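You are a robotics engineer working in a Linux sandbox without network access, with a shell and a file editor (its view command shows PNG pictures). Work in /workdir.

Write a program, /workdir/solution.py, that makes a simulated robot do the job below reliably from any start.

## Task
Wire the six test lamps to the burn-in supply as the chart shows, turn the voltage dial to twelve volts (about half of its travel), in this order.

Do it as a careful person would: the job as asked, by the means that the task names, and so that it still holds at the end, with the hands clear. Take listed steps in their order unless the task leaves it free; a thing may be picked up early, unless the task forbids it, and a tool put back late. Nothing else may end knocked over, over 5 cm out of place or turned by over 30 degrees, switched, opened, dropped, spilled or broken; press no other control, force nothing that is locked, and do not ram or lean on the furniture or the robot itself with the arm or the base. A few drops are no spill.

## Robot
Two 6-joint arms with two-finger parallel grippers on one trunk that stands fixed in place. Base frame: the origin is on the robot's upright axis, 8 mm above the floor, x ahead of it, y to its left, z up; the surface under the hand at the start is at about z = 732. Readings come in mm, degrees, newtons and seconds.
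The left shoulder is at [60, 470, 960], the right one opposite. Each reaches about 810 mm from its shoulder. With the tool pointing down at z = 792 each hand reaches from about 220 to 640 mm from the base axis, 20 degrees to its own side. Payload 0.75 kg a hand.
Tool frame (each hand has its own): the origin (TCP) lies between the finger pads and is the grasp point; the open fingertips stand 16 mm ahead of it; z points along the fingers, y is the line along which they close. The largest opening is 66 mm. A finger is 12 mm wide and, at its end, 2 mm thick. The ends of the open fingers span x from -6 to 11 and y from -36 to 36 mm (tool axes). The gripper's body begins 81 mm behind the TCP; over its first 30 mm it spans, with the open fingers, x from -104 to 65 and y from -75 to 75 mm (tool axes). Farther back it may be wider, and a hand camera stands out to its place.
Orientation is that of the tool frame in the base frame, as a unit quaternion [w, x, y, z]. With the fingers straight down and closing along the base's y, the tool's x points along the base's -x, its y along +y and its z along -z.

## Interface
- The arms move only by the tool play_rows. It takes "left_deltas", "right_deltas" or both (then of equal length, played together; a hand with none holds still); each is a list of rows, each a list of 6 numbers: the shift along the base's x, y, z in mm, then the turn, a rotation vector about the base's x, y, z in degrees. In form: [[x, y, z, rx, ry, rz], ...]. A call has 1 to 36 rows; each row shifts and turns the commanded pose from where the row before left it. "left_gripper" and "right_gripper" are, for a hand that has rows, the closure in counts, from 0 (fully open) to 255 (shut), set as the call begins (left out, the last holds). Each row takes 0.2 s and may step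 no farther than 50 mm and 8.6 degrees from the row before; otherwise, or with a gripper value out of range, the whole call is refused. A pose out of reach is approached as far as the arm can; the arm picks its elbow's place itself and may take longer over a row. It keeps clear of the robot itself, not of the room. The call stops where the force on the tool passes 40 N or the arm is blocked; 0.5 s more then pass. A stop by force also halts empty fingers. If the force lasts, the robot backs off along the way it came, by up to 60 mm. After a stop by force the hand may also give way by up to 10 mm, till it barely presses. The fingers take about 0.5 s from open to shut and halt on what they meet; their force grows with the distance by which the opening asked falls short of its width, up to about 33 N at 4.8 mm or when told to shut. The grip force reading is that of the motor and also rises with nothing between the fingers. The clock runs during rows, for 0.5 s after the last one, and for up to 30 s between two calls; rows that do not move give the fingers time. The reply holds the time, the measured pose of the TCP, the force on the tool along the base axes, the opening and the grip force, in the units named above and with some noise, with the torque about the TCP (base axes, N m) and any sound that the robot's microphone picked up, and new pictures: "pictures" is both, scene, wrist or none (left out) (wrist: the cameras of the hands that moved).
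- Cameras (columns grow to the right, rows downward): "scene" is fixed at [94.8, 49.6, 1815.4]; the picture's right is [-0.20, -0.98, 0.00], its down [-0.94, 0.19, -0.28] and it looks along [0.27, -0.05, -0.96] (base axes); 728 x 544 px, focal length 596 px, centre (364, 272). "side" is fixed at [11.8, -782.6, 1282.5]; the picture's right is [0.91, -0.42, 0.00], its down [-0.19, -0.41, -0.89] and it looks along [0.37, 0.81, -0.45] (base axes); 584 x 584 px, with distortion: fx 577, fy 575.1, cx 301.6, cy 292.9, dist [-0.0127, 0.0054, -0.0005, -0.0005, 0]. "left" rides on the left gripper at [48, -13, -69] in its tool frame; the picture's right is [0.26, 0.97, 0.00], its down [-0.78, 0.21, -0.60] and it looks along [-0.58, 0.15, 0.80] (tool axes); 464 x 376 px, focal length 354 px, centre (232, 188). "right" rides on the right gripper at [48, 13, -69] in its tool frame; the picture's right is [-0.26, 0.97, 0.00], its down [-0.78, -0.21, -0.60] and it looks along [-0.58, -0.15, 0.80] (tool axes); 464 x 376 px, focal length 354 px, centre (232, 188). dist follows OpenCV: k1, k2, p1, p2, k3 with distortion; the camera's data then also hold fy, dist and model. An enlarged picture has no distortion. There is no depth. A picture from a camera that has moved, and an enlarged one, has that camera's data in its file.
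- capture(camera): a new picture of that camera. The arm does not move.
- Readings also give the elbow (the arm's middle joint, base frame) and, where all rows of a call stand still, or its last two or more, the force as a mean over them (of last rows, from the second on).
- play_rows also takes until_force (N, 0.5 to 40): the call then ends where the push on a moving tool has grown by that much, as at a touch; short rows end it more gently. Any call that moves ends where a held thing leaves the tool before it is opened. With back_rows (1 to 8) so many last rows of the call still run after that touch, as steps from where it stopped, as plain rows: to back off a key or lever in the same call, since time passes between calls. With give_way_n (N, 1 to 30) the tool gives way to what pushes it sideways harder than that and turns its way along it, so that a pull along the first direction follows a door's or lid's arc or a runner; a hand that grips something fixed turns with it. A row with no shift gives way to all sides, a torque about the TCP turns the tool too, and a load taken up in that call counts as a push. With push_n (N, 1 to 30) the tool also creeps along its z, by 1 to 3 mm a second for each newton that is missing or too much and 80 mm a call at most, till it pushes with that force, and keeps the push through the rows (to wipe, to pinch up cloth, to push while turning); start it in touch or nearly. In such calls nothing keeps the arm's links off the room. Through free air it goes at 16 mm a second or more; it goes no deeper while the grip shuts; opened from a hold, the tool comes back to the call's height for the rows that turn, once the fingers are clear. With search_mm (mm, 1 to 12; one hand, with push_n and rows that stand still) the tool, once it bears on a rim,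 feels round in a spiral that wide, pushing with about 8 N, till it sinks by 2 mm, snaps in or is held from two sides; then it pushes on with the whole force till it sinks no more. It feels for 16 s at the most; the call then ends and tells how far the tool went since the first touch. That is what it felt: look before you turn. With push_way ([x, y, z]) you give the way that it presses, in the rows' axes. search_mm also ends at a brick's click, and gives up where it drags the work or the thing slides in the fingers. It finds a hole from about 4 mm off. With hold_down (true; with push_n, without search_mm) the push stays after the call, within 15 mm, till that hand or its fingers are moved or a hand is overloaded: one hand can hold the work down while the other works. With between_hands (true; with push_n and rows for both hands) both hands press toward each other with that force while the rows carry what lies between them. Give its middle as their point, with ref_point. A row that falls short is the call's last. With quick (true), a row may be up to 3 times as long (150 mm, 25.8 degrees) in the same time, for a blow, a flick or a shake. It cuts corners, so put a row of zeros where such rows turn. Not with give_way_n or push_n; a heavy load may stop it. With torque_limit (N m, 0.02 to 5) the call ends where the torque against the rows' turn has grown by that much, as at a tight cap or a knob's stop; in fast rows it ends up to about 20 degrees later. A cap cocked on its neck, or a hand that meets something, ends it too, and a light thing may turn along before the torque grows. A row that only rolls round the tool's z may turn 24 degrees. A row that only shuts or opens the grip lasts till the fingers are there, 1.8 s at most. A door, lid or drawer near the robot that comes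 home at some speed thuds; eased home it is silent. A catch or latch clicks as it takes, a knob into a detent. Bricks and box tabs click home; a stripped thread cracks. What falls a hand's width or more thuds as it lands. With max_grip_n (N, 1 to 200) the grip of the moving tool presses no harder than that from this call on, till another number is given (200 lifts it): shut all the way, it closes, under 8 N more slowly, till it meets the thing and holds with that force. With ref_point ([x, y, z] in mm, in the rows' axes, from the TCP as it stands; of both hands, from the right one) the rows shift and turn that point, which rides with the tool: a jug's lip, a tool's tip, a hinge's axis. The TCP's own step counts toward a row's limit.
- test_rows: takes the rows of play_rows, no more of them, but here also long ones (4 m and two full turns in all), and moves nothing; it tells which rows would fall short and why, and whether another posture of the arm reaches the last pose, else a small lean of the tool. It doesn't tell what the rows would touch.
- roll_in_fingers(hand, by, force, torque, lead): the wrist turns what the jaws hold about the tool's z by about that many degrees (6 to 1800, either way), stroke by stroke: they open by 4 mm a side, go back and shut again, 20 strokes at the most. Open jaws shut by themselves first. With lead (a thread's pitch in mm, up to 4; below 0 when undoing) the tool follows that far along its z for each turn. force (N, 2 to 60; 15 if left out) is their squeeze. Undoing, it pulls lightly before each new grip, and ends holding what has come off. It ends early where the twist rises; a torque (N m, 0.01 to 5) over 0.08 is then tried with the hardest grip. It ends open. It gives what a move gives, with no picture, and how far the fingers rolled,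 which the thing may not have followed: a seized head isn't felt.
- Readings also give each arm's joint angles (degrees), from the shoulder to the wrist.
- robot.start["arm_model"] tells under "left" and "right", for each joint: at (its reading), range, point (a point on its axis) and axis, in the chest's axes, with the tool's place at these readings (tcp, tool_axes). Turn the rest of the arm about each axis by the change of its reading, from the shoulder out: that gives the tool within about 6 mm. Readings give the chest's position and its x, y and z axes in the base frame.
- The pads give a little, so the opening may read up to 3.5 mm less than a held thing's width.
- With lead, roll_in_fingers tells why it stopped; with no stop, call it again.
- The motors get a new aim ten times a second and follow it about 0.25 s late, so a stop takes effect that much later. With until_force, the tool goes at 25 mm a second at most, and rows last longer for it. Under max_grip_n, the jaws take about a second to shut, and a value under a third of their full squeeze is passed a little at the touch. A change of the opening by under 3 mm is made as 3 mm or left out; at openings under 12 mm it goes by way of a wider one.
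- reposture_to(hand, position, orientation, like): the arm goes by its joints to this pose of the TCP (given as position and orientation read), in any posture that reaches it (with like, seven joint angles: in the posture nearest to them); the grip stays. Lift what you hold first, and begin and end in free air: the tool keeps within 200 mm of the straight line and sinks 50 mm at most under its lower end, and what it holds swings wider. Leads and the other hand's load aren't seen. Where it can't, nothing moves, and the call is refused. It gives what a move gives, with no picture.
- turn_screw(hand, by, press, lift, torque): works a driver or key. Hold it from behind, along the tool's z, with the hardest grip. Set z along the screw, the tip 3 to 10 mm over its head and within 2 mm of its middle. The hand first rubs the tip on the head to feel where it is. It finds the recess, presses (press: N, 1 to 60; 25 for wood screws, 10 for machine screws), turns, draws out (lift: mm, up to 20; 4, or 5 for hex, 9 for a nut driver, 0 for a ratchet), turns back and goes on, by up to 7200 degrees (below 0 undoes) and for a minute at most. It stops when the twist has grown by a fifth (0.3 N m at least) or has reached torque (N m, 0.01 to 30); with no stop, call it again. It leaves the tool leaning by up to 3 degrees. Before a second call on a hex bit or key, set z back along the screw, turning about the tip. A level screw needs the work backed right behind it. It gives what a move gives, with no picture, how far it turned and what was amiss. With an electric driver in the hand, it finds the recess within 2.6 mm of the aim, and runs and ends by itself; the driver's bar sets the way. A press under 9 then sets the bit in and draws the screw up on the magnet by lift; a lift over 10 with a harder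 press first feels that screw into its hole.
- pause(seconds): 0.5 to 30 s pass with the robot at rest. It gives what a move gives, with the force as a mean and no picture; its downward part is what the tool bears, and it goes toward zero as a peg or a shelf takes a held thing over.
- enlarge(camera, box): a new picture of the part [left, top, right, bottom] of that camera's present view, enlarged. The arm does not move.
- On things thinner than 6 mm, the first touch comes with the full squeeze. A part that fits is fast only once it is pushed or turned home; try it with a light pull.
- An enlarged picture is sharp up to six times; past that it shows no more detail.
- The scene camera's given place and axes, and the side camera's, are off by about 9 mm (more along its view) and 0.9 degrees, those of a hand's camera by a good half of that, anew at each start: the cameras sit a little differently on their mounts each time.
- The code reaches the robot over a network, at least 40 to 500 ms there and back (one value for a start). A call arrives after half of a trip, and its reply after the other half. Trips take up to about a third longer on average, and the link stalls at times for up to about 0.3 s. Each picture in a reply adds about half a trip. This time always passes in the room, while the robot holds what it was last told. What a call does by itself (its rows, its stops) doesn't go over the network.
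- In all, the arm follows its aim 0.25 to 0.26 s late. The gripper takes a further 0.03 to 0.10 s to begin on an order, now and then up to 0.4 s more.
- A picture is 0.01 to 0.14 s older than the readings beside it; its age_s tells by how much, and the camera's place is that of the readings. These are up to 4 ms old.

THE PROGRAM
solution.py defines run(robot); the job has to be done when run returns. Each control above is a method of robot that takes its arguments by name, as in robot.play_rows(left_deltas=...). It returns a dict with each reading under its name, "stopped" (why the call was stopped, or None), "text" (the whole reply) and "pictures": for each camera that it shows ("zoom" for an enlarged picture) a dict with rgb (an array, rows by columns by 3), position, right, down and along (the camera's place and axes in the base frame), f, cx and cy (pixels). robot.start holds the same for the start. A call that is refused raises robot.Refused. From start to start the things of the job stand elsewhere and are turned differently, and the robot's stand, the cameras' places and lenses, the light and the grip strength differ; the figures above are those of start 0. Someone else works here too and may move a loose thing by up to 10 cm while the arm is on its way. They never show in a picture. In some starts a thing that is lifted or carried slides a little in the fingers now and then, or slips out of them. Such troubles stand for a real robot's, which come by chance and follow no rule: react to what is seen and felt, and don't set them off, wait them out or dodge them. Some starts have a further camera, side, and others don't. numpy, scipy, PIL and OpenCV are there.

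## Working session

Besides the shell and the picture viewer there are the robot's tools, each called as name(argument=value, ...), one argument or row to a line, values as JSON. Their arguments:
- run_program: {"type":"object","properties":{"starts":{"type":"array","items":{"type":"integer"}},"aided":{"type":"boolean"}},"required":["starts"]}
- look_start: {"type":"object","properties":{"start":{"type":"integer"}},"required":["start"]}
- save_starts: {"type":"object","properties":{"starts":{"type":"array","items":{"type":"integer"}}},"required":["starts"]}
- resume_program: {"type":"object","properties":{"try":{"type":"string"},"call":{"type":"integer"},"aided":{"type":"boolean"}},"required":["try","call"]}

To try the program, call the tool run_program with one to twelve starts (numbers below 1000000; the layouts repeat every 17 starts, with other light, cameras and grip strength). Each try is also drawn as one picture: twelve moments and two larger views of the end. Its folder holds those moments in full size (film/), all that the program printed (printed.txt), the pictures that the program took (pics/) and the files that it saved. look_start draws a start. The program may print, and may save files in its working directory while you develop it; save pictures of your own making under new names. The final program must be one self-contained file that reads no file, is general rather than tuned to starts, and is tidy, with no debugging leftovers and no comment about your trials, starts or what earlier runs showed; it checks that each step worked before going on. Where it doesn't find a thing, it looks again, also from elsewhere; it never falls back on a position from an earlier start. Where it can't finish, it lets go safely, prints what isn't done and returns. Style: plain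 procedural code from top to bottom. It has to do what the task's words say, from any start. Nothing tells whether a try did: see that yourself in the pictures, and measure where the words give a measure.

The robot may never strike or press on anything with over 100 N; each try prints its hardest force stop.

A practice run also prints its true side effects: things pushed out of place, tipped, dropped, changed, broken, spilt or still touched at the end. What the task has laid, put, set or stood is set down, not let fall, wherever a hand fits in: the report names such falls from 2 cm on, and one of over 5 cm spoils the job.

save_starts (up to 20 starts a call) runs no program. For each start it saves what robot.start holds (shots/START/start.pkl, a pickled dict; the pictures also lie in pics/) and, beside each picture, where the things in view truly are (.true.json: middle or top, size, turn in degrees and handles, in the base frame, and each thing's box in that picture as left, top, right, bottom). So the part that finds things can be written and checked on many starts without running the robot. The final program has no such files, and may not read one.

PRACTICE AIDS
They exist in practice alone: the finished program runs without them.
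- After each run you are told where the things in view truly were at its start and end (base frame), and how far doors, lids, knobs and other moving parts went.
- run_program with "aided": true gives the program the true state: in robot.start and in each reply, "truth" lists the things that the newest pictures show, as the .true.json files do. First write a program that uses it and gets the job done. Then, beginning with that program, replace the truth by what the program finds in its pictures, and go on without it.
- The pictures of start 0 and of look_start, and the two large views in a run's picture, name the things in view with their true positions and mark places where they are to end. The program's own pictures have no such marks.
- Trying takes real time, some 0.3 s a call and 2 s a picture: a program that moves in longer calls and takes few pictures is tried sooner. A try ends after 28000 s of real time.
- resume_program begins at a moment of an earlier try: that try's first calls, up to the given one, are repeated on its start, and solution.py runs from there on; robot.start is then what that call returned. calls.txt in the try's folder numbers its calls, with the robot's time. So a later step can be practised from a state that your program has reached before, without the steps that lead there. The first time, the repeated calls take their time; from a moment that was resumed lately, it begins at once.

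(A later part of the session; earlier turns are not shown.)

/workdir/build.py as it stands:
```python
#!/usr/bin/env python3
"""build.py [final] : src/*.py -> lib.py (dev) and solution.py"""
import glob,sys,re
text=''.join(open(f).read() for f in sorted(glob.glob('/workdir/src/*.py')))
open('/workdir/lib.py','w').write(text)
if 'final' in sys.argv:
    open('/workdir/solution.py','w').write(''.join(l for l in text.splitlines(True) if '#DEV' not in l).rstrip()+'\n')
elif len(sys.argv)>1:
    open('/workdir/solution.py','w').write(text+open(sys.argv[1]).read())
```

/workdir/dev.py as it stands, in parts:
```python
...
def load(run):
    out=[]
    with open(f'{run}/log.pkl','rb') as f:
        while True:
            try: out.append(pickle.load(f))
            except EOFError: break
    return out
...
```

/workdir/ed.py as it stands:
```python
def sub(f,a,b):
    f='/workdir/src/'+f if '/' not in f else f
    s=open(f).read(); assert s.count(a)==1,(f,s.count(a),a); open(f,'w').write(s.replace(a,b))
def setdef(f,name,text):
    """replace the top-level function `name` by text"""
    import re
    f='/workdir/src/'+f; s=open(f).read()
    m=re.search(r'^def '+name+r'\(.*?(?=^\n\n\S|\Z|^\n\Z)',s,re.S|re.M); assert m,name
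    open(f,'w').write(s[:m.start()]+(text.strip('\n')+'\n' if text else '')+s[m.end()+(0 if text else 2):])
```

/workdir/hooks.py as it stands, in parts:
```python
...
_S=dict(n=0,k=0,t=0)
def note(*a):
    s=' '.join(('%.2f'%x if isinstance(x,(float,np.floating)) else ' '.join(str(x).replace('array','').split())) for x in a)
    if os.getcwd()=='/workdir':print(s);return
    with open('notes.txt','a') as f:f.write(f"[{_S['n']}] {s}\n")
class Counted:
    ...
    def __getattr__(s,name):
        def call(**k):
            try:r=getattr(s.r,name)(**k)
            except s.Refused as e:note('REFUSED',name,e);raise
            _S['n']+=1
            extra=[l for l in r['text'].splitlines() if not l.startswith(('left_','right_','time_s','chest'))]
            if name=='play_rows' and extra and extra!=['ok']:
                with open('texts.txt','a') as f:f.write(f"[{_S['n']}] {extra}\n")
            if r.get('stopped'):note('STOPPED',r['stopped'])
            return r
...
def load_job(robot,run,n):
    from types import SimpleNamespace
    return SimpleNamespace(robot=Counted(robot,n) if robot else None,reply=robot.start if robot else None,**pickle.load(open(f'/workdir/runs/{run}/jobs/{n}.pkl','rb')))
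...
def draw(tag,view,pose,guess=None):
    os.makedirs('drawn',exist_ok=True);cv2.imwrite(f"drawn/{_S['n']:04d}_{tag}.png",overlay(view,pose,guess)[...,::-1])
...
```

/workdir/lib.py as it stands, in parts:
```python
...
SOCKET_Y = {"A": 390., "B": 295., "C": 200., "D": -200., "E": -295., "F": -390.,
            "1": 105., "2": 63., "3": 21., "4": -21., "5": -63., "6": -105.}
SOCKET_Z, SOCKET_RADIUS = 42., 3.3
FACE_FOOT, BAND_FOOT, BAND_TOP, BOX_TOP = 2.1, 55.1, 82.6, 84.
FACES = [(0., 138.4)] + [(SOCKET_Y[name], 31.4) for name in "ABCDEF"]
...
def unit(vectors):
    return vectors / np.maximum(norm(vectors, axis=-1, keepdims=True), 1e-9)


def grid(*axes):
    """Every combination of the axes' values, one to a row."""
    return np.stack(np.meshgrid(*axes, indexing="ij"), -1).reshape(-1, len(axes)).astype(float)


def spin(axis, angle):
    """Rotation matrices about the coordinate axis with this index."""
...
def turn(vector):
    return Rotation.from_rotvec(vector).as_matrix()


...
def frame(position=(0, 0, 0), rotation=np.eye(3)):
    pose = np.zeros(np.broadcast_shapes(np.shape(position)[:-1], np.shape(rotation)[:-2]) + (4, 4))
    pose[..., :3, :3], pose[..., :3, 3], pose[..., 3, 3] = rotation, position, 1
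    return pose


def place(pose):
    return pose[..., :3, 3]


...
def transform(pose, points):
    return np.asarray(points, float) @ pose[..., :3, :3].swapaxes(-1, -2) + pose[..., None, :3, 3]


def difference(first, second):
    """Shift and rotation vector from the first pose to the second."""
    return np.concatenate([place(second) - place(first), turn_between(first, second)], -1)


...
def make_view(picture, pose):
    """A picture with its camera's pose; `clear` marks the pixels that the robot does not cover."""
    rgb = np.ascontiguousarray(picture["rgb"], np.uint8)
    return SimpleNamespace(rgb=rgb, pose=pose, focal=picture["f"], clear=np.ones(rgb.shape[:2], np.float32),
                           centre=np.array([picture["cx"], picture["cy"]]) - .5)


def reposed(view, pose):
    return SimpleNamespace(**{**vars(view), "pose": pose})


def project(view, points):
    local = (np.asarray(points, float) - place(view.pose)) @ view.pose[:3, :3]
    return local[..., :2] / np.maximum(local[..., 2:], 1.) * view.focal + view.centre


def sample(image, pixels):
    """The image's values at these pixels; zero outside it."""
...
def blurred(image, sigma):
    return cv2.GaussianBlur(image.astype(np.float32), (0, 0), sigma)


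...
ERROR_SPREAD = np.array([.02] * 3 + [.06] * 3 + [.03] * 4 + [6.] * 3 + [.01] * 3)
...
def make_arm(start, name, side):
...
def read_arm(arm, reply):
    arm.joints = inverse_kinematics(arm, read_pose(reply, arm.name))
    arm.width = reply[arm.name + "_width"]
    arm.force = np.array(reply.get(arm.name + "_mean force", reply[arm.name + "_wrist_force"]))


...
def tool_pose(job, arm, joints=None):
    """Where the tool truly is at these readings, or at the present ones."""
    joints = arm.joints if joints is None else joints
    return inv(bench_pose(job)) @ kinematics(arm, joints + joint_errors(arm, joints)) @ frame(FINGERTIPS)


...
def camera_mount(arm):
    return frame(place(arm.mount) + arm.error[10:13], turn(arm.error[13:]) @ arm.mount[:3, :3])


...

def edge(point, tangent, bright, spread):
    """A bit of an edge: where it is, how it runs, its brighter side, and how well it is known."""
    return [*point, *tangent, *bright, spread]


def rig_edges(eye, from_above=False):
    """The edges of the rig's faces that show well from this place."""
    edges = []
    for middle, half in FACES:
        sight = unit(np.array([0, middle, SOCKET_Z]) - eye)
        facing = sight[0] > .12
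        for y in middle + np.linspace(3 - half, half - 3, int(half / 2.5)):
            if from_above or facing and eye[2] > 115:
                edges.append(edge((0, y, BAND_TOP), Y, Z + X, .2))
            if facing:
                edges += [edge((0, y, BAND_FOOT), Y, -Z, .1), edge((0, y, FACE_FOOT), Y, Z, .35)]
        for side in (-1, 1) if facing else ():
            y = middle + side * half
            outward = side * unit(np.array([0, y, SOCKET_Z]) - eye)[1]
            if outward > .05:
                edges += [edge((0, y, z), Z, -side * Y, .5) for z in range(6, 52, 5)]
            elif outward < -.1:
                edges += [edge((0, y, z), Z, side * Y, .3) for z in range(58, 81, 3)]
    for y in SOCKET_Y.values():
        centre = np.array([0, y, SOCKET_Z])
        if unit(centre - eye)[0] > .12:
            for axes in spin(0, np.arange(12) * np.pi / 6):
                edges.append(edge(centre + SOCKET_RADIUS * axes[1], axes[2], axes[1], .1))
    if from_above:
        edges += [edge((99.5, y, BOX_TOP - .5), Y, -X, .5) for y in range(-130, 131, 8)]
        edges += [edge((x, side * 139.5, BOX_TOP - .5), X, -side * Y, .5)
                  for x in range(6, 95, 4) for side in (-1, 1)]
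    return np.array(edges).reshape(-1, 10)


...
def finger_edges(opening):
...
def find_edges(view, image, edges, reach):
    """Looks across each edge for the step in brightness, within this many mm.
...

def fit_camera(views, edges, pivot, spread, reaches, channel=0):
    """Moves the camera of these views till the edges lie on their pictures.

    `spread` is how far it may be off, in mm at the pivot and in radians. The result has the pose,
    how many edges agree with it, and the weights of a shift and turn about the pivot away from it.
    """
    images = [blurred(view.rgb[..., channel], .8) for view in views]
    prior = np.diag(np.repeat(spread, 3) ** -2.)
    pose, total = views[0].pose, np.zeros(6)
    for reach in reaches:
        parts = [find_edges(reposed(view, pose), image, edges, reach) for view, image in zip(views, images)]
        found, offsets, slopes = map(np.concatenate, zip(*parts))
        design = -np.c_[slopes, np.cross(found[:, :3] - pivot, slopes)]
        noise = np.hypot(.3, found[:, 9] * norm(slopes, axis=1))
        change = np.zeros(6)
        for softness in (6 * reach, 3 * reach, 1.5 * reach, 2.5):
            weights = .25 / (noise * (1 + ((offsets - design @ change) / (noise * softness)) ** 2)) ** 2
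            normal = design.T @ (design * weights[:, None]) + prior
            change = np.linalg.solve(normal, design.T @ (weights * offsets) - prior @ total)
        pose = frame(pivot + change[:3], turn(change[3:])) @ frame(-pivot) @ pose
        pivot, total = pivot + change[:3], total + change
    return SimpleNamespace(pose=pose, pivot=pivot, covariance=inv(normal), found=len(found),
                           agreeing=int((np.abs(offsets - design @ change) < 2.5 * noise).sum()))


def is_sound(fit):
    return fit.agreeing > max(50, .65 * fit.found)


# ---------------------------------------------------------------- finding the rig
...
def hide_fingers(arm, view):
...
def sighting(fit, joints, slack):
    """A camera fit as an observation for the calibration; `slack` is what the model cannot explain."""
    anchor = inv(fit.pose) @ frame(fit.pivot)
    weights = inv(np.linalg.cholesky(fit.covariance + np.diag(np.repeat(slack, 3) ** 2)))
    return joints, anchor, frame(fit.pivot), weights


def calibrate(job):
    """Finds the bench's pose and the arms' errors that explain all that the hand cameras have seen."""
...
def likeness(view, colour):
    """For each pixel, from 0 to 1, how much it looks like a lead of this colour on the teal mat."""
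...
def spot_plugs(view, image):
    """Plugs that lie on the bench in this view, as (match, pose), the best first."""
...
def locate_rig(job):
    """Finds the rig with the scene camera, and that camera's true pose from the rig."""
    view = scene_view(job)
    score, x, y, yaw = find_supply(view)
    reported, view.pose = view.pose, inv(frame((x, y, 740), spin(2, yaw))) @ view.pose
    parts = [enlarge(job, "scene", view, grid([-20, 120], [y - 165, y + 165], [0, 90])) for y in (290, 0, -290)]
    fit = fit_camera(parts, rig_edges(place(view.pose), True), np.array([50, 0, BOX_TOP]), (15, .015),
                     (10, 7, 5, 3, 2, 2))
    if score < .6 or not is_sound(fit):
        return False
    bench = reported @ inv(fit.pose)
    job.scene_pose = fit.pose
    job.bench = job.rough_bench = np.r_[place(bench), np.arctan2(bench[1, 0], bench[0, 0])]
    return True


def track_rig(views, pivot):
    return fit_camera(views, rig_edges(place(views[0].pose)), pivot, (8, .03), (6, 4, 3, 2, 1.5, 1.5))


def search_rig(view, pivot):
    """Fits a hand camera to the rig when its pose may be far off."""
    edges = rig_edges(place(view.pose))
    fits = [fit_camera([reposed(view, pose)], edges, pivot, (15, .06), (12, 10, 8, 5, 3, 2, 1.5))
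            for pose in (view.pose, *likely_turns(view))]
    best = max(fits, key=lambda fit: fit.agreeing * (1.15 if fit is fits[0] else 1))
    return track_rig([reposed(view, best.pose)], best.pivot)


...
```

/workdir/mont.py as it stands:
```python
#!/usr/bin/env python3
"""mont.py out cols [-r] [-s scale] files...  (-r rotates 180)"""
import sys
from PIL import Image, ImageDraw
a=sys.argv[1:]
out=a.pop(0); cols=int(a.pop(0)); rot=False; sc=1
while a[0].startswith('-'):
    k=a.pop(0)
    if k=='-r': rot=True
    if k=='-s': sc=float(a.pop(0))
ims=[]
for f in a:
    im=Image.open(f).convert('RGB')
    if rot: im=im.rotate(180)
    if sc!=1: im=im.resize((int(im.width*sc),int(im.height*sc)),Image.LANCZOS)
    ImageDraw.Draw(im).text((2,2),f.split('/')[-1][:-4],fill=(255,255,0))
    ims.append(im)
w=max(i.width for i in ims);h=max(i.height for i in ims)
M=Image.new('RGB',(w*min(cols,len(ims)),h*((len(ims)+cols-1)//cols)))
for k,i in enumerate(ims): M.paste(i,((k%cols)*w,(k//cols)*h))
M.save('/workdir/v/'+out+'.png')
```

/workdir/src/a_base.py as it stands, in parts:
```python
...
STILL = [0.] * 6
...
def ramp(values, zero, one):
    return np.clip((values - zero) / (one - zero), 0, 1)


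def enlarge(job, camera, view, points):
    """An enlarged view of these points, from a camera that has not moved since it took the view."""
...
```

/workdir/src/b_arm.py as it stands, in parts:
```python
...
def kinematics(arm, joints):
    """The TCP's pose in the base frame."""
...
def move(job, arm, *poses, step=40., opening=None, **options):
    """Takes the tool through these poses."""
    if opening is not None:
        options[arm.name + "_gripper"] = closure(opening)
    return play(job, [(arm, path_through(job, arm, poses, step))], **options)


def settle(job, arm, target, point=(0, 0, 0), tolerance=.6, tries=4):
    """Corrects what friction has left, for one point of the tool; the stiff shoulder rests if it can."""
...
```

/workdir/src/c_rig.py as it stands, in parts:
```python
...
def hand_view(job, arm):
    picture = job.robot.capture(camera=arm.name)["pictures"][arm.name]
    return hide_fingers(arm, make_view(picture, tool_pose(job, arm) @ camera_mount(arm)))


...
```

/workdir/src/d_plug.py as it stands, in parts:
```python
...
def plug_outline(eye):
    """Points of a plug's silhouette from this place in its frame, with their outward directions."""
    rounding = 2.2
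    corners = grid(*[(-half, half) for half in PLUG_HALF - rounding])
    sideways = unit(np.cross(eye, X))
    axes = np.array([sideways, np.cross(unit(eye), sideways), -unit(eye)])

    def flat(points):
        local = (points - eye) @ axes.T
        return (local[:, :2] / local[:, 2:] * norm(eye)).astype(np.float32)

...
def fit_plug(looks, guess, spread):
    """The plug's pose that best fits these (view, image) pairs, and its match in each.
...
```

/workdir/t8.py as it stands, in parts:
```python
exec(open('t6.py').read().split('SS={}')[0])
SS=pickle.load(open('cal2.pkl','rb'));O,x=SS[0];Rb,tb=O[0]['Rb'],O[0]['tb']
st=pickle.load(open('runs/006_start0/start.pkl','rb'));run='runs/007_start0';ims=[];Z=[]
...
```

View /workdir/v/a.png

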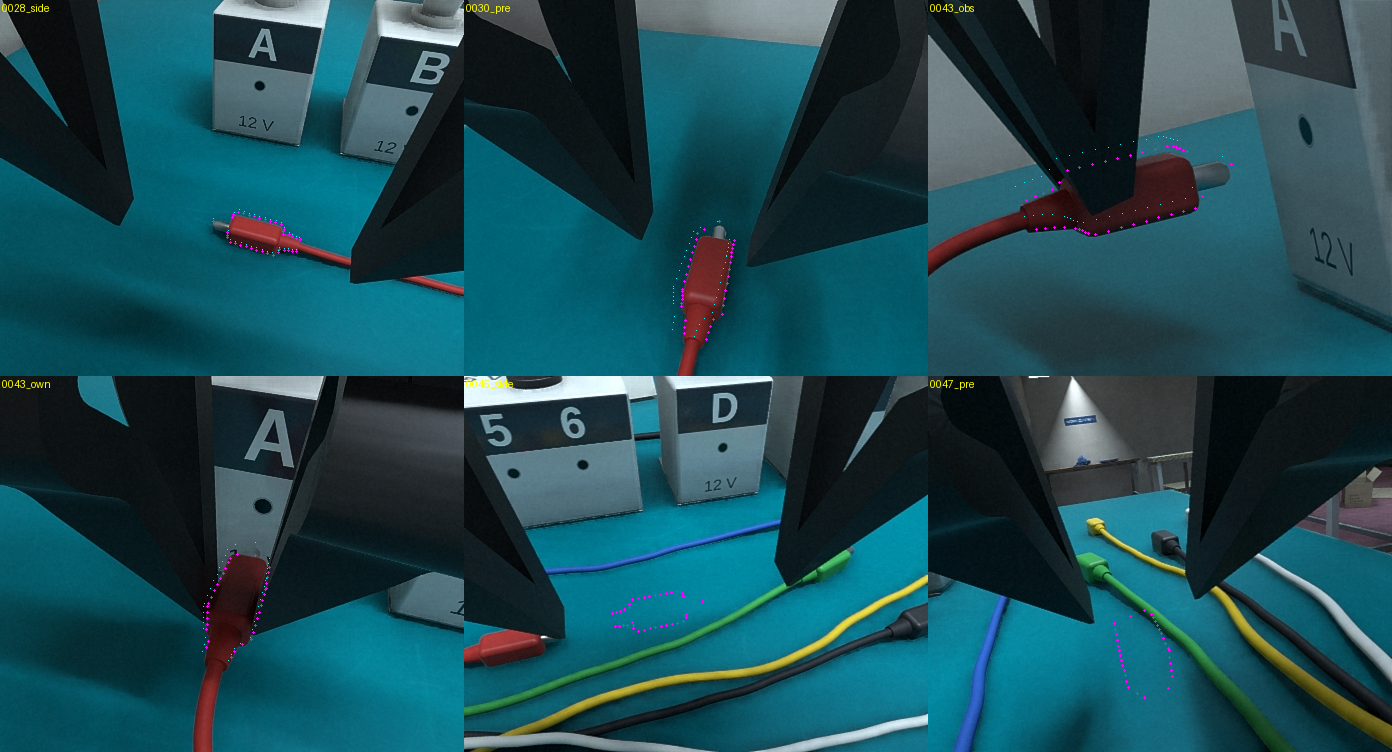

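```bash
cd /workdir && cat > t4.py <<'E'
import pickle,time,dev,json,lib
from lib import *
T=pickle.load(open('tiles.pkl','rb'));S=[]
for s in(2,6,13):
  for v in T[s][::2]:
    for c in('red','yellow','green','white'):
        im=likeness(v,c)
        for m,p in spot_plugs(v,im)[:1]:
            if m>.85:S.append(sample(v.rgb[...,0].astype(np.float32),project(v,transform(p,grid(np.arange(-40,35,.2),np.arange(-15,15,.2),[0])))).reshape(375,150))
A=np.mean(S,0);A=(A-np.median(A[:,:10]))/(A[180:220,65:85].mean()-np.median(A[:,:10]))
for x in(-35,-28,-25,-23,-21,-18,-16,-14,-13,-12,-10,0,10,12,13,14,16,20,23):print(x,round(float((A[int((x+40)*5)]>.35).sum()*.2),1),end='; ')
cv2.imwrite('v/b.png',cv2.resize(np.clip(A.T*230,0,255),None,fx=2,fy=2))
E
python t4.py; ls runs/008_start0/pics | tail -14 | head -8; python - <<'E'
import cv2,glob,numpy as np
f=sorted(glob.glob('/workdir/runs/008_start0/pics/*zoom.png'))[-1];a=cv2.imread(f)[::-1,::-1][120:280,60:320]
b=cv2.imread('/workdir/runs/005_start0/pics/039_zoom.png')[::-1,::-1][190:350,204:464]
c=cv2.imread('/workdir/v/b.png');o=np.zeros((780,1560,3),np.uint8);o[:480]=cv2.resize(np.clip(np.hstack([a,b])*1.5,0,255).astype(np.uint8),None,fx=3,fy=3,interpolation=cv2.INTER_CUBIC);o[480:,:750]=c
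cv2.imwrite('/workdir/v/a.png',o)
E
```

```text
-35 4.0; -28 4.0; -25 4.2; -23 6.0; -21 6.8; -18 7.8; -16 8.2; -14 9.2; -13 10.8; -12 12.4; -10 13.4; 0 13.4; 10 13.4; 12 13.0; 13 12.6; 14 11.2; 16 3.2; 20 2.8; 23 0.0; 035_left.json
035_left.png
038_left.json
038_left.png
052_right.json
052_right.png
053_zoom.json
053_zoom.png[ WARN:0@7.866] global loadsave.cpp:1063 imwrite_ Unsupported depth image for selected encoder is fallbacked to CV_8U.
```

View /workdir/v/a.png

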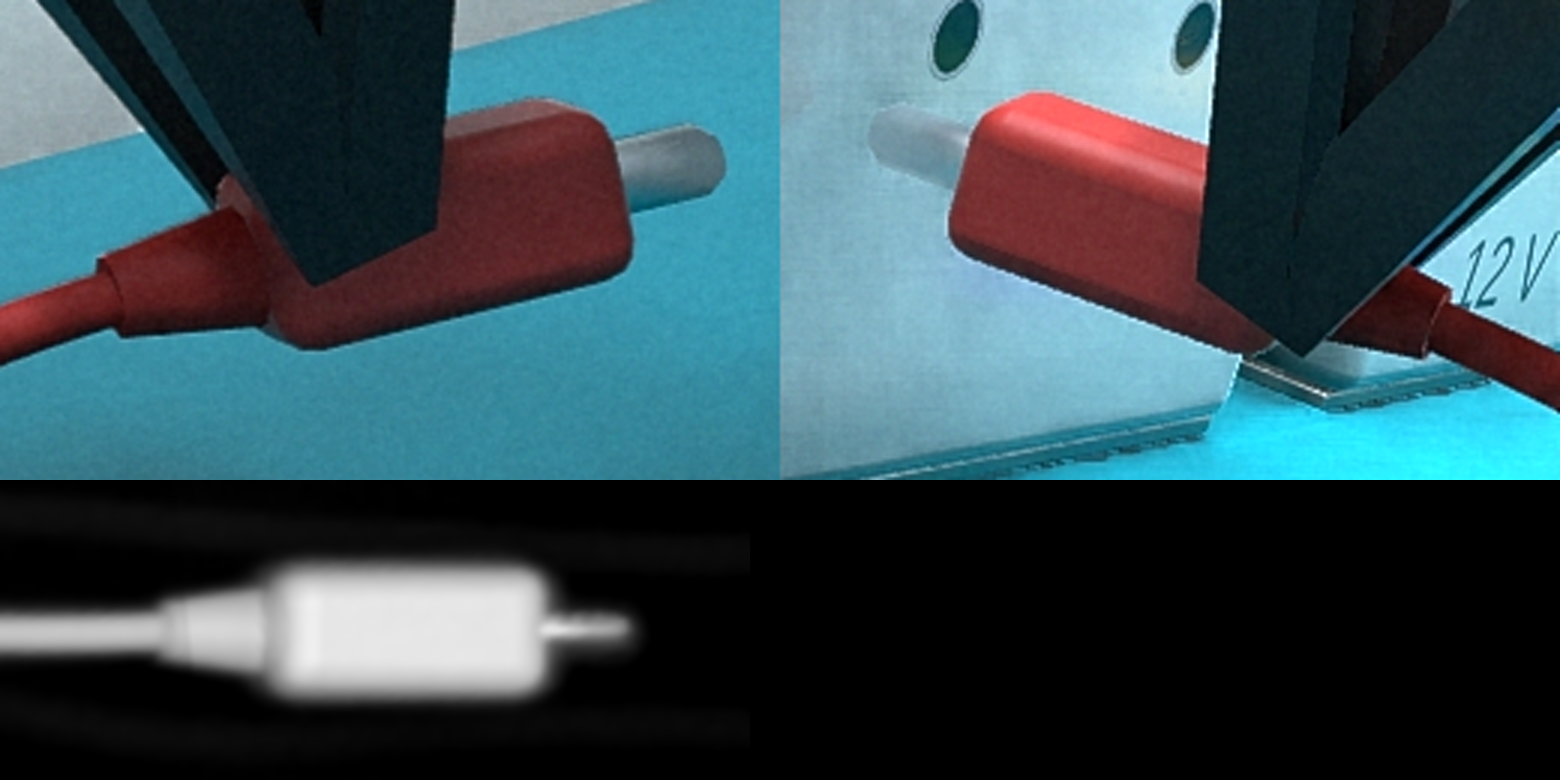

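```bash
cd /workdir && python - <<'E'
from ed import *
setdef('c_rig.py','edge','''
def edge(point, tangent, bright, kind):
    """A bit of an edge: where it is, how it runs, its brighter side, and its kind's number."""
    return [*point, *tangent, *bright, list(EDGE_DOUBT).index(kind)]
''')
sub('c_rig.py','''def edge(''','''# How far all edges of one kind may seem shifted together, as the light plays on their rounding.
EDGE_DOUBT = {"socket": .3, "band foot": .1, "band top": .4, "face foot": .8, "face side": .8,
              "band side": .6, "top": .6, "finger": .02}


def edge(''')
setdef('c_rig.py','rig_edges','''
def rig_edges(eye):
    """The edges of the rig that show well from this place."""
    edges = []
    for middle, half in FACES:
        facing = unit(np.array([0, middle, SOCKET_Z]) - eye)[0] > .12
        for y in middle + np.linspace(3 - half, half - 3, int(half / 2.5)):
            if eye[2] > (115 if facing else 500):
                edges.append(edge((0, y, BAND_TOP), Y, Z + X, "band top"))
            if facing:
                edges += [edge((0, y, BAND_FOOT), Y, -Z, "band foot"), edge((0, y, FACE_FOOT), Y, Z, "face foot")]
        for side in (-1, 1) if facing else ():
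            y = middle + side * half
            outward = side * unit(np.array([0, y, SOCKET_Z]) - eye)[1]
            if outward > .05:
                edges += [edge((0, y, z), Z, -side * Y, "face side") for z in range(6, 52, 5)]
            elif outward < -.1:
                edges += [edge((0, y, z), Z, side * Y, "band side") for z in range(58, 81, 3)]
    for y in SOCKET_Y.values():
        centre = np.array([0, y, SOCKET_Z])
        if unit(centre - eye)[0] > .12:
            for axes in spin(0, np.arange(12) * np.pi / 6):
                edges.append(edge(centre + SOCKET_RADIUS * axes[1], axes[2], axes[1], "socket"))
    if eye[2] > 500:
        edges += [edge((99.5, y, BOX_TOP - .5), Y, -X, "top") for y in range(-130, 131, 8)]
    if eye[2] > 160:
        edges += [edge((x, side * 139.5, BOX_TOP - .5), X, -side * Y, "top")
                  for x in range(6, 95, 4) for side in (-1, 1) if eye[2] > 500 or side * eye[1] < 130]
    return np.array(edges).reshape(-1, 10)
''')
s=open('src/c_rig.py').read().replace('Y, .1)','Y, "finger")').replace('X, .1)','X, "finger")');open('src/c_rig.py','w').write(s)
setdef('c_rig.py','fit_camera','''
def fit_camera(views, edges, pivot, spread, reaches, channel=0):
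    """Moves the camera of these views till the edges lie on their pictures.

    `spread` is how far it may be off, in mm at the pivot and in radians. The result has the pose,
    its covariance as a shift and turn about the pivot, and how many edges agree with it.
    """
    images = [blurred(view.rgb[..., channel], .8) for view in views]
    doubts = np.array(list(EDGE_DOUBT.values()))
    prior = np.diag(np.r_[np.repeat(spread, 3), doubts] ** -2.)
    pose, total = views[0].pose, np.zeros(len(prior))
    for reach in reaches:
        parts = [find_edges(reposed(view, pose), image, edges, reach) for view, image in zip(views, images)]
        found, offsets, slopes = map(np.concatenate, zip(*parts))
        kinds = np.eye(len(doubts))[found[:, 9].astype(int)] * norm(slopes, axis=1, keepdims=True)
        design = np.c_[-slopes, np.cross(slopes, found[:, :3] - pivot), kinds]
        noise = np.hypot(.3, kinds @ (.08 + .4 * doubts))
        change = np.zeros(len(prior))
        for softness in (6 * reach, 3 * reach, 1.5 * reach, 2.5):
            weights = .25 / (noise * (1 + ((offsets - design @ change) / (noise * softness)) ** 2)) ** 2
            normal = design.T @ (design * weights[:, None]) + prior
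            change = np.linalg.solve(normal, design.T @ (weights * offsets) - prior @ total)
        pose = frame(pivot + change[:3], turn(change[3:6])) @ frame(-pivot) @ pose
        pivot = pivot + change[:3]
        total[:6] += change[:6]
    return SimpleNamespace(pose=pose, pivot=pivot, covariance=inv(normal)[:6, :6], found=len(found),
                           bias=np.where(kinds.any(0), change[6:], np.nan),  #DEV
                           agreeing=int((np.abs(offsets - design @ change) < 2.5 * noise).sum()))
''')
sub('e_start.py','rig_edges(place(view.pose), True)','rig_edges(place(view.pose))')
E
python build.py; cat > t1.py <<'E'
import pickle,time,dev,json,glob,lib
from lib import *
SS=pickle.load(open('cal2.pkl','rb'));B=[];TT=pickle.load(open('tiles.pkl','rb'));E=[]
for s,(O,x) in SS.items():
    st=pickle.load(open(f'runs/006_start{s}/start.pkl','rb'))
    tr=[t for t in json.load(open(glob.glob(f'shots/{s}/pics/*scene.true.json')[0]))['things'] if 'plug' in t['name']];a=[];b=[]
    for t in tr:
        v=TT[s][0 if t['centre'][1]>30 else 2];c=spot_plugs(v,likeness(v,t['name'].split()[0]))
        if c and c[0][0]>.9:a.append(place(c[0][1]));b.append(t['centre'])
    r=least_squares(lambda x:(transform(frame(x[:3],spin(2,x[3])),a)-b).ravel(),[500,0,740,0],loss='soft_l1');true=r.x
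    job=SimpleNamespace(arms=[make_arm(st,'left',1),make_arm(st,'right',-1)],unknowns=np.zeros(4+2*len(ERROR_SPREAD)))
    job.rough_bench=np.r_[O[0]['tb'],np.arctan2(O[0]['Rb'][1,0],O[0]['Rb'][0,0])];FF=[]
    for arm in job.arms:
        V=[]
        for o in O:
            if o['h']!=arm.name:continue
            read_arm(arm,o['r']);v=make_view(dict(rgb=o['v']['rgb'],f=o['v']['f'],cx=o['v']['c'][0]+.5,cy=o['v']['c'][1]+.5),frame(o['o'],o['R']));V.append((v,arm.joints,o['tp']))
        c=reposed(V[0][0],arm.mount);c.rgb=np.max([v[0].rgb for v in V[:4]],0)
        f=fit_camera([c],finger_edges(66),0*Z,(6,.01),(12,10,7,4,2,1,1),1);arm.finger_fit=sighting(f,None,(.15,.008))
        for v,q,tp in V:
            g=fit_camera([hide_fingers(arm,v)],rig_edges(place(v.pose)),tp,(30,.1),(4,3,2,1.5))
            if is_sound(g):arm.sightings.append(sighting(g,q,(.4,.002)));B.append(np.r_[np.degrees(np.arctan2(g.pose[2,3]-42,-g.pose[0,3])),g.bias])
    calibrate(job);print('start',s,'true',true*[1,1,1,57.3],r.fun.std().round(2),'err',(job.bench-true)*[1,1,1,57.3]);job.true=true;E.append(job)
    for arm in job.arms:
        j,an,me,w=[np.array(c) for c in zip(*arm.sightings)];m=difference(tool_pose(job,arm,j)@camera_mount(arm)@an,me)
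        print(' ',len(j),arm.error[:10]*57.3,arm.error[13:]*57.3,'rms',np.median(abs(m),0)*D6*1.5,'chi',((w@m[...,None])**2).sum((1,2)).round())
pickle.dump(E,open('jobs.pkl','wb'))
B=np.array(B)
with np.printoptions(precision=2):
  for lo,hi in((0,22),(22,35),(35,45),(45,90)):m=(B[:,0]>lo)&(B[:,0]<=hi);print(lo,m.sum(),np.nanmedian(B[m,1:8],0))
E
python t1.py 2>&1 | grep -v -i warn
```

```text
  for lo,hi in((0,22),(22,35),(35,45),(45,90)):m=(B[:,0]>lo)&(B[:,0]<=hi);print(lo,m.sum(),np.nanmedian(B[m,1:8],0))
start 0 true [474.9 -28.3 732.5  -0.9] 0.43 err [ 3.6 -2.7  3.5  0. ]
  11 [ 1.2  0.2 -0.8 -3.5  0.2 -1.7  0.2 -0.4 -0.1  0.3] [ 0.1 -0.2 -0.2] rms [1.2 0.5 0.9 0.2 0.6 0.1] chi [1. 1. 5. 3. 0. 7. 3. 1. 1. 0. 2.]
  14 [ 1.3  0.2 -0.8 -4.4 -0.5 -5.8 -0.  -0.6 -1.   0.4] [0.6 0.2 0.1] rms [0.7 0.5 0.9 0.  0.6 0.2] chi [2. 2. 1. 1. 1. 0. 0. 2. 1. 1. 2. 3. 4. 2.]
start 1 true [516.1  44.6 731.5  -1.9] 0.83 err [ 6.8 -3.8  3.8 -0.2]
  13 [-0.4  0.1 -0.3  1.1 -2.3  1.3  0.1 -0.6 -1.6  0.1] [-0.  -0.1 -0.1] rms [0.8 0.7 1.8 0.2 0.7 0.3] chi [1. 1. 2. 3. 1. 1. 0. 2. 1. 2. 5. 2. 2.]
  12 [-0.3 -1.   0.9  1.6 -2.6  4.9 -0.4  0.5 -0.3 -1.1] [-0.2  0.  -0. ] rms [2.2 0.8 1.7 0.2 0.9 0.3] chi [ 1.  2.  1.  5.  3.  5. 10.  5.  7.  6. 33. 29.]
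start 2 true [448.2 -29.5 741.5  -1.1] 0.54 err [ 0.8 -2.2  2.8  0. ]
  13 [ 0.9 -0.1  0.1 -2.4 -0.4 -2.7  0.2 -0.3 -0.4 -0.2] [ 0.2 -0.1  0.1] rms [0.8 0.8 1.6 0.2 0.9 0.2] chi [  2.   1.   3.   0.   0.   3.   3.   1.   2.   2.   3. 369.   4.]
  13 [ 0.7  0.5 -0.9 -2.3  0.1 -2.7 -0.2 -0.5 -1.1  0.3] [-0.3 -0.2  0.2] rms [1.  0.7 2.  0.1 1.1 0.1] chi [ 3.  2.  1.  3.  2.  2.  3. 46.  1.  1.  2.  1.  1.]
start 4 true [450.6  20.3 743.5   1. ] 1.04 err [1.3 4.4 1.8 0.3]
  12 [-0.5  0.6 -0.9  3.1  1.1 -2.4  0.1 -1.  -0.5  0.9] [-0.1  0.4 -0.1] rms [1.4 0.5 1.3 0.2 1.3 0.1] chi [4. 3. 3. 2. 5. 4. 3. 2. 2. 6. 3. 4.]
  14 [ 0.2  0.6 -0.5  0.4 -0.2  3.6  0.3  0.  -0.9 -0.8] [-0.2 -0.5  0.3] rms [1.2 0.5 0.8 0.2 0.7 0.3] chi [1. 2. 9. 2. 3. 3. 2. 1. 1. 2. 1. 1. 2. 2.]
start 6 true [432.2  28.5 739.5  -5. ] 0.37 err [ 1.4 -0.4  2.8 -0.3]
  14 [-0.9  0.1  0.   2.  -1.5 -0.8  0.1 -0.  -0.8 -0.6] [ 0.1 -0.1 -0.1] rms [1.7 0.7 2.3 0.1 1.  0.3] chi [5. 1. 3. 2. 1. 1. 4. 3. 3. 2. 3. 1. 2. 4.]
  13 [-0.2  0.4 -0.6 -0.2  0.4 -3.5  0.1 -0.5  0.1  0.1] [ 0.3 -0.3  0.1] rms [0.8 0.4 1.9 0.1 1.  0.2] chi [3. 4. 1. 2. 3. 1. 0. 0. 2. 2. 3. 2. 3.]
start 13 true [562.2  54.8 733.5   3.8] 0.38 err [-1.9  5.   3.   0.8]
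  13 [ 0.7  0.  -0.4  0.2  2.2  5.2  0.  -0.8 -0.8  0.9] [ 0.4 -0.   0.2] rms [1.  0.6 1.3 0.1 0.8 0.1] chi [2. 2. 2. 2. 1. 1. 2. 2. 1. 1. 2. 1. 3.]
  14 [ 1.1 -0.  -0.2 -1.1 -1.8 -0.1  0.2 -0.7 -0.7  0.5] [-0.2 -0.4  0.2] rms [0.8 0.4 1.5 0.1 0.7 0.1] chi [ 1.  3.  2.  3.  1.  0.  1.  0.  0.  3.  3. 48.  3.  3.]
0 7 [-0.09 -0.   -0.43 -0.73 -0.06  0.09   nan]
22 95 [-0.04 -0.03 -0.18 -0.21 -0.26  0.1  -0.08]
35 50 [-0.03 -0.03 -0.14  0.06 -0.43  0.14  0.1 ]
45 4 [ 0.04 -0.02 -0.14  0.    0.1   0.28   nan]
```

```bash
cd /workdir && python - <<'E'
from ed import *
sub('c_rig.py','''    edges = []
    for middle, half in FACES:
''','''    edges = []
    foot = FACE_FOOT - ramp(np.arctan2(eye[2] - SOCKET_Z, -eye[0]), .6, .2)
    for middle, half in FACES:
''')
sub('c_rig.py','(0, y, FACE_FOOT)','(0, y, foot)')
sub('a_base.py','82.6','82.45')
sub('d_plug.py','rounding = 2.2','rounding = 2.5')
E
cat > x2.py <<'E'

def snap(job,other,arm,tag):
    g=tool_pose(job,arm)@arm.held
    z=enlarge(job,other.name,job.v,np.array([0,job.y,42])+grid([-65,8],[-15,15],[-22,22]))
    p,m=fit_plug([(z,likeness(z,'red'))],g,[3,0,3,0,.15,0]);draw(tag,z,p,g);note('   seen',pp(p),m*100)
def st(job,arm,t):note(t,pp(tool_pose(job,arm)@arm.held@frame(24*X))-[0,job.y,42,0,0,0],'F',arm.force,arm.width,[l for l in job.reply['text'].splitlines() if 'ound' in l or 'click' in l])
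def run(robot):
    job=load_job(robot,'008_start0',43);L,R=job.arms;job.y=390
    job.v=hand_view(job,R);job.v.pose=track_rig([job.v],np.array([0,390,42.])).pose
    at=lambda x,dy=0,dz=0:frame((x-24,390+dy,42+dz))@inv(L.held)
    tip=place(L.held@frame(24*X))
    for dy,dz in((0,-.7),(2,-.7),(0,1.3)):
        for x in(-12,-7,-3):move(job,L,at(x,dy,dz),rest=2);st(job,L,x)
        settle(job,L,at(-3,dy,dz),tip,.4);st(job,L,'set');snap(job,R,L,'a')
        move(job,L,at(0,dy,dz),rest=3);st(job,L,0)
        for i in range(7):
            job.reply=job.robot.play_rows(left_deltas=[[3,0,0,0,0,0]]+[STILL]*3);read_arm(L,job.reply);st(job,L,3*i+3)
        snap(job,R,L,'b')
        for i in range(6):
            job.reply=job.robot.play_rows(left_deltas=[[-8,0,0,0,0,0]]+[STILL]*3);read_arm(L,job.reply);st(job,L,'back')
        snap(job,R,L,'c');L.lead=-L.lead
E
python build.py x2.py
```

```text
(no output)
```

resume_program(
  try="008_start0",
  call=43,
)

```text
start 0: the program ran to its end; ended at 196 s after 73 calls; force stops 0; side effects: bi red lead a is still touched; picture: runs/009_start0/film.png
truly, at the start (base frame, mm): red lead middle [380.0, 93.0, 735.0]; red plug middle [390.0, 344.0, 739.0], turned -97.0 degrees; red plug middle [370.0, -158.0, 739.0], turned -35.0 degrees; yellow lead middle [326.0, -150.0, 736.0]; yellow plug middle [281.0, 96.0, 739.0], turned -5.0 degrees; yellow plug middle [369.0, -397.0, 739.0], turned -101.0 degrees; blue lead middle [432.0, -40.0, 735.0]; blue plug middle [436.0, 212.0, 739.0], turned -75.0 degrees; blue plug middle [426.0, -292.0, 739.0], turned -77.0 degrees; white lead middle [310.0, -115.0, 738.0]; white plug middle [319.0, 133.0, 739.0], turned -84.0 degrees; white plug middle [281.0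, -363.0, 739.0], turned 175.0 degrees; green lead middle [335.0, -19.0, 735.0]; green plug middle [284.0, 228.0, 739.0], turned -10.0 degrees; green plug middle [380.0, -266.0, 739.0], turned -48.0 degrees; black lead middle [337.0, -43.0, 736.0]
truly, at the end (base frame, mm): red lead middle [363.0, 171.0, 738.0]; red plug middle [428.0, 364.0, 773.0], turned 3.0 degrees; red plug middle [372.0, -79.0, 739.0], turned 180.0 degrees; yellow lead middle [326.0, -150.0, 736.0]; yellow plug middle [281.0, 96.0, 739.0], turned -5.0 degrees; yellow plug middle [369.0, -397.0, 739.0], turned -101.0 degrees; blue lead middle [432.0, -40.0, 735.0]; blue plug middle [436.0, 212.0, 739.0], turned -75.0 degrees; blue plug middle [426.0, -292.0, 739.0], turned -77.0 degrees; white lead middle [310.0, -115.0, 738.0]; white plug middle [319.0, 133.0, 739.0], turned -84.0 degrees; white plug middle [281.0, -363.0, 739.0], turned 175.0 degrees; green lead middle [335.0, -19.0, 735.0]; green plug middle [284.0, 228.0, 739.0], turned -10.0 degrees; green plug middle [380.0, -266.0, 739.0], turned -48.0 degrees; black lead middle [337.0, -43.0, 736.0]
```

```bash
cd /workdir && R=$(ls -d runs/*|tail -1); cat $R/notes.txt; grep -v allow $R/texts.txt | head -3; python mont.py a 3 -r -s 0.8 $R/drawn/*
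```

```text
[45] -12 [-12. 1.7 -3.8 -0.1 0.6 0.3] F [-9.9 3.9 1.8] 11.90 []
[46] -7 [-5.1 -0.7 0.5 -0.2 -0.3 -0.1] F [-9.6 2.3 3. ] 11.90 []
[47] -3 [-3.1 0.4 -4. 0.4 0.4 0. ] F [-10.4 2.8 1.6] 11.90 []
[51] set [-3.5 0.9 -0.8 -0.2 1.1 0.5] F [10.1 -5. -4.7] 11.90 []
[52] seen [-27.1 390.9 41.5 -0.2 0.5 0.5] [60.1]
[53] 0 [-0.1 1. -0.3 0.3 -0. 0.2] F [ 2.9 -1.8 4.4] 11.90 []
[54] 3 [-1.4 2.3 -3.9 0.3 0.4 0.4] F [-7.2 1.4 3. ] 11.90 []
[55] 6 [ 1.4 2.2 -4.4 0.3 0.3 0.4] F [-10.8 2.6 2.3] 11.90 []
[56] 9 [ 1.7 2.1 -6.1 0.3 0.8 0.6] F [-14.1 3.3 2.6] 11.90 []
[57] 12 [ 1.8 2. -7.4 0.3 1.3 0.2] F [-17.7 3. 4.3] 11.90 []
[58] 15 [ 1.9 1.6 -9.2 0.3 1.8 0.2] F [-23.1 4.1 5.4] 11.90 []
[59] 18 [ 2.1 1.6 -11.1 0.3 2.4 0.4] F [-27.5 3.9 6.3] 11.90 []
[60] 21 [ 2.1 1.4 -12.9 0.2 2.8 0.5] F [-32.1 4.4 7.7] 11.90 []
[61] seen [-22.1 391.3 30. 0.2 3.7 0.5] [60.8]
[62] back [ 1.8 1.5 -14.3 0.2 2.5 0.4] F [-2.6 -3.2 3.2] 11.90 []
[63] back [ -0.9 3.1 -15.4 0.2 1.9 0.4] F [11.2 -4.3 -5.4] 11.90 []
[64] back [ -7.7 4.8 -14.9 0.5 1.8 0.5] F [11.4 -2.9 -5.7] 11.90 []
[65] back [-15.9 4.3 -15.3 0.5 1.8 0.5] F [11. -3.1 -5.4] 11.90 []
[66] back [-24.3 4.7 -14.3 0.6 1.6 0.6] F [11. -3.1 -5.7] 11.90 []
[67] back [-31.9 4. -13.8 0.6 1.7 0.6] F [10.8 -3. -5.3] 11.90 []
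[68] seen [-56.4 393.7 29.1 0.6 1.8 0.6] [58.1]
[69] -12 [-15.9 3.1 -3.3 -0. 0. 0.1] F [-2.7 -0.2 -8.2] 11.90 []
[70] -7 [-7.6 3. -2.8 0.1 0.3 0.1] F [-9.9 2.8 1.5] 11.90 []
[71] -3 [-4.3 2.7 -2.9 -0.1 0.3 0.2] F [-10.7 2.8 2. ] 11.90 []
[75] set [-2.9 2.7 -0.6 0.6 0.9 0.4] F [-10.1 4.6 1.7] 11.90 []
[76] seen [-26.7 392.5 41.4 0.6 0.4 0.4] [60.]
[77] 0 [-1.1 2.6 -2.5 0.5 0.4 -0.1] F [ 2.5 -1.9 4.5] 11.90 []
[78] 3 [-2.2 2.9 -5.3 0.4 0.7 -0.1] F [-5.8 0.8 3. ] 11.90 []
[79] 6 [-0.1 3.8 -6.6 0.4 0.7 -0.1] F [-10.9 2.6 2. ] 11.90 []
[80] 9 [ 1.8 3.2 -7.6 0.4 1.1 -0. ] F [-13.1 2.8 2.4] 11.90 []
[81] 12 [ 1.9 3.2 -8.9 0.4 1.6 0.1] F [-17.1 2.9 3.9] 11.90 []
[82] 15 [ 2. 3.3 -10.5 0.4 2. 0.2] F [-20.5 3.5 4.7] 11.90 []
[83] 18 [ 2. 3. -11.8 0.3 2.6 0.3] F [-24.9 3.6 5.7] 11.90 []
[84] 21 [ 2.2 3. -13.7 0.4 3. 0.3] F [-28.9 4. 6.8] 11.90 []
[85] seen [-22.6 392.8 28.9 0.4 4.8 0.3] [61.7]
[86] back [ 2. 2.7 -15.1 0.2 2.7 0.3] F [-0.9 -3. 1.3] 11.90 []
[87] back [ -2.7 5.6 -17.9 0.4 2.4 0.6] F [11.6 -3.3 -5.6] 11.90 []
[88] back [-10. 6.4 -16.9 0.4 2.4 0.6] F [11.2 -2.9 -5.7] 11.90 []
[89] back [-18.2 6.1 -16.9 0.4 2.4 0.7] F [11. -2.9 -5.4] 11.90 []
[90] back [-25.8 6.1 -16.2 0.4 2.3 0.6] F [10.9 -3.1 -5.5] 11.90 []
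[91] back [-33.9 6.3 -16.5 0.5 2.3 0.7] F [10.7 -3.2 -5.5] 11.90 []
[92] seen [-59.1 396.1 25.9 0.6 8. 0.8] [57.8]
[93] -12 [-16.3 0.8 -1.2 -0.1 0.2 0.1] F [-1.4 -0.6 -6.9] 11.90 []
[94] -7 [-6.9 -1. 1.7 -0.4 -0.2 -0. ] F [-10.2 2.9 1.4] 11.90 []
[95] -3 [-2.8 -0.3 1.1 0.3 0.1 0.1] F [-10.3 3.2 1.9] 11.90 []
[99] set [-2.4 0.7 1.5 -0.1 0.3 0.4] F [-9.1 3.9 1. ] 11.90 []
[100] seen [-26.3 390.7 43.1 -0.1 0.3 0.4] [59.9]
[101] 0 [ 0.4 -0.2 1. -0.1 0.3 0. ] F [-10.5 2.9 2.4] 11.90 []
[102] 3 [ 2.7 -0.3 0.4 -0.1 0.3 0. ] F [-10.3 2.2 1.8] 11.90 []
[103] 6 [ 3.1 -0.1 0.1 -0. 0.5 0.1] F [-17.8 3.8 6. ] 11.90 []
[104] 9 [ 3.1 -0. -0.7 0.1 1.1 0.3] F [-24.7 5.7 9.8] 11.90 []
[105] 12 [ 3.6 0.3 -2.7 0.1 1.6 0.3] F [-27.6 5.7 9.6] 11.90 []
[106] 15 [ 4. 0.3 -4.9 0.1 1.9 0.4] F [-29.8 5.6 9.4] 11.90 []
[107] 18 [ 4.5 0.5 -7.9 0.1 2.6 0.5] F [-33.1 6.2 8.2] 11.90 []
[108] 21 [ 7.2 0.7 -8.9 -0. 2.8 0.5] F [-31.9 5.9 6.6] 11.90 []
[109] seen [-18.7 390.7 37.2 -0.2 -15.1 0.5] [62.2]
[110] back [ 7.4 0.9 -9.6 0. 2.4 0.4] F [-1.7 -2.6 5.4] 11.90 []
[111] back [ 7. 0.7 -9.1 -0.1 1.1 0.2] F [15. -4.7 -6.2] 11.90 []
[112] back [-2.9 2.3 -9.6 -0. 1.4 0.5] F [11.6 -3. -5.6] 11.90 []
[113] back [-10.8 2.5 -9.8 0.1 1.4 0.5] F [11.3 -3.3 -5.2] 11.90 []
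[114] back [-19.1 1.9 -9.1 0. 1.3 0.6] F [10.9 -3.1 -5.1] 11.90 []
[115] back [-26.3 2.3 -8. 0.2 1.3 0.6] F [11. -3.5 -5.6] 11.90 []
[116] seen [-52.4 392.2 37.7 -0. -16.9 0.6] [59.2]
```

View /workdir/v/a.png

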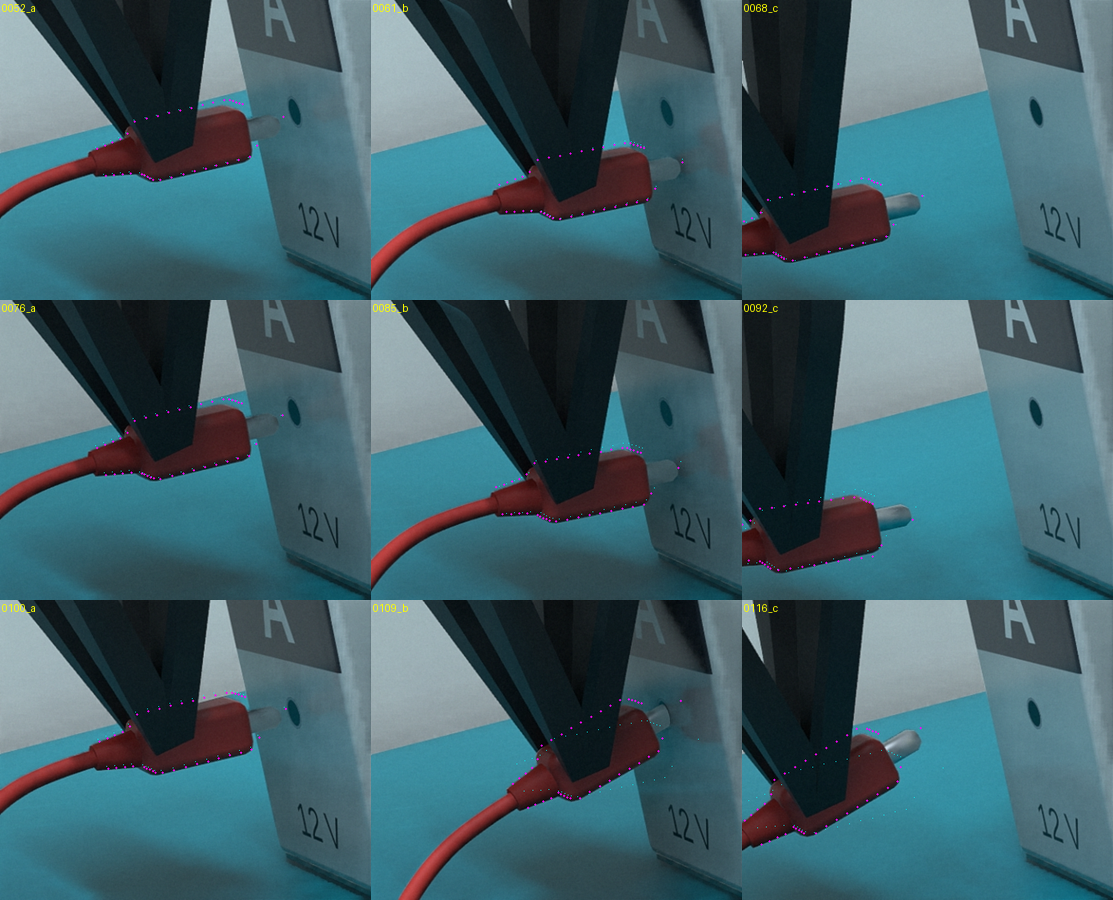

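```bash
cd /workdir && python - <<'E'
from ed import *
sub('/workdir/hooks.py',"""            _S['n']+=1
""","""            _S['n']+=1
            if 'left_position' in r:pickle.dump(dict(n=_S['n'],name=name,args=k,reply={a:b for a,b in r.items() if a!='pictures'}),open('log.pkl','ab'))
""")
sub('/workdir/hooks.py',"'time_s','chest'))","'time_s','chest','left joints allow','right joints allow'))")
E
cat > x2.py <<'E'

def run(robot):
    job=load_job(robot,'008_start0',43);L,R=job.arms
    aim={a.name:a.joints+a.lead for a in job.arms}
    def step(dl,dr,rest=3):
        k={}
        for a,d in((L,dl),(R,dr)):
            n=aim[a.name]+np.radians(d);k[a.name+'_deltas']=[(difference(kinematics(a,aim[a.name]),kinematics(a,n))*[1,1,1,180/np.pi,180/np.pi,180/np.pi]).tolist()]+[STILL]*rest;aim[a.name]=n
        job.reply=job.robot.play_rows(**k)
        for a in job.arms:read_arm(a,job.reply)
        out.append([np.r_[aim[a.name],a.joints,a.force,job.reply[a.name+'_wrist_torque']] for a in job.arms]);np.save('out.npy',out)
    out=[];u=np.array([.05,.2,-.12,.05,.05,.05])
    for s,n in((0,1),(-3,4),(-1,6),(-.4,8),(3,3),(1,6),(.4,10),(3,2),(0,2),(-12,1),(-2,2),(12,1),(2,2)):
        for i in range(n):step(s*u,s*u)
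    J=lambda a:difference(kinematics(a,a.joints),kinematics(a,a.joints+np.eye(6)*1e-5)).T/1e-5
    cart=lambda d:step(np.degrees(np.linalg.solve(J(L),np.r_[d,0,0,0])),0*u)
    note(len(out));cart([10,10,0])
    for i in range(10):cart([4,0,1.5])
    for d in([0,0,4],[0,0,-4],[0,4,0],[0,-4,0]):
        for i in range(3):cart(d)
    print(job.reply['text'])
E
python build.py x2.py
```

```text
(no output)
```

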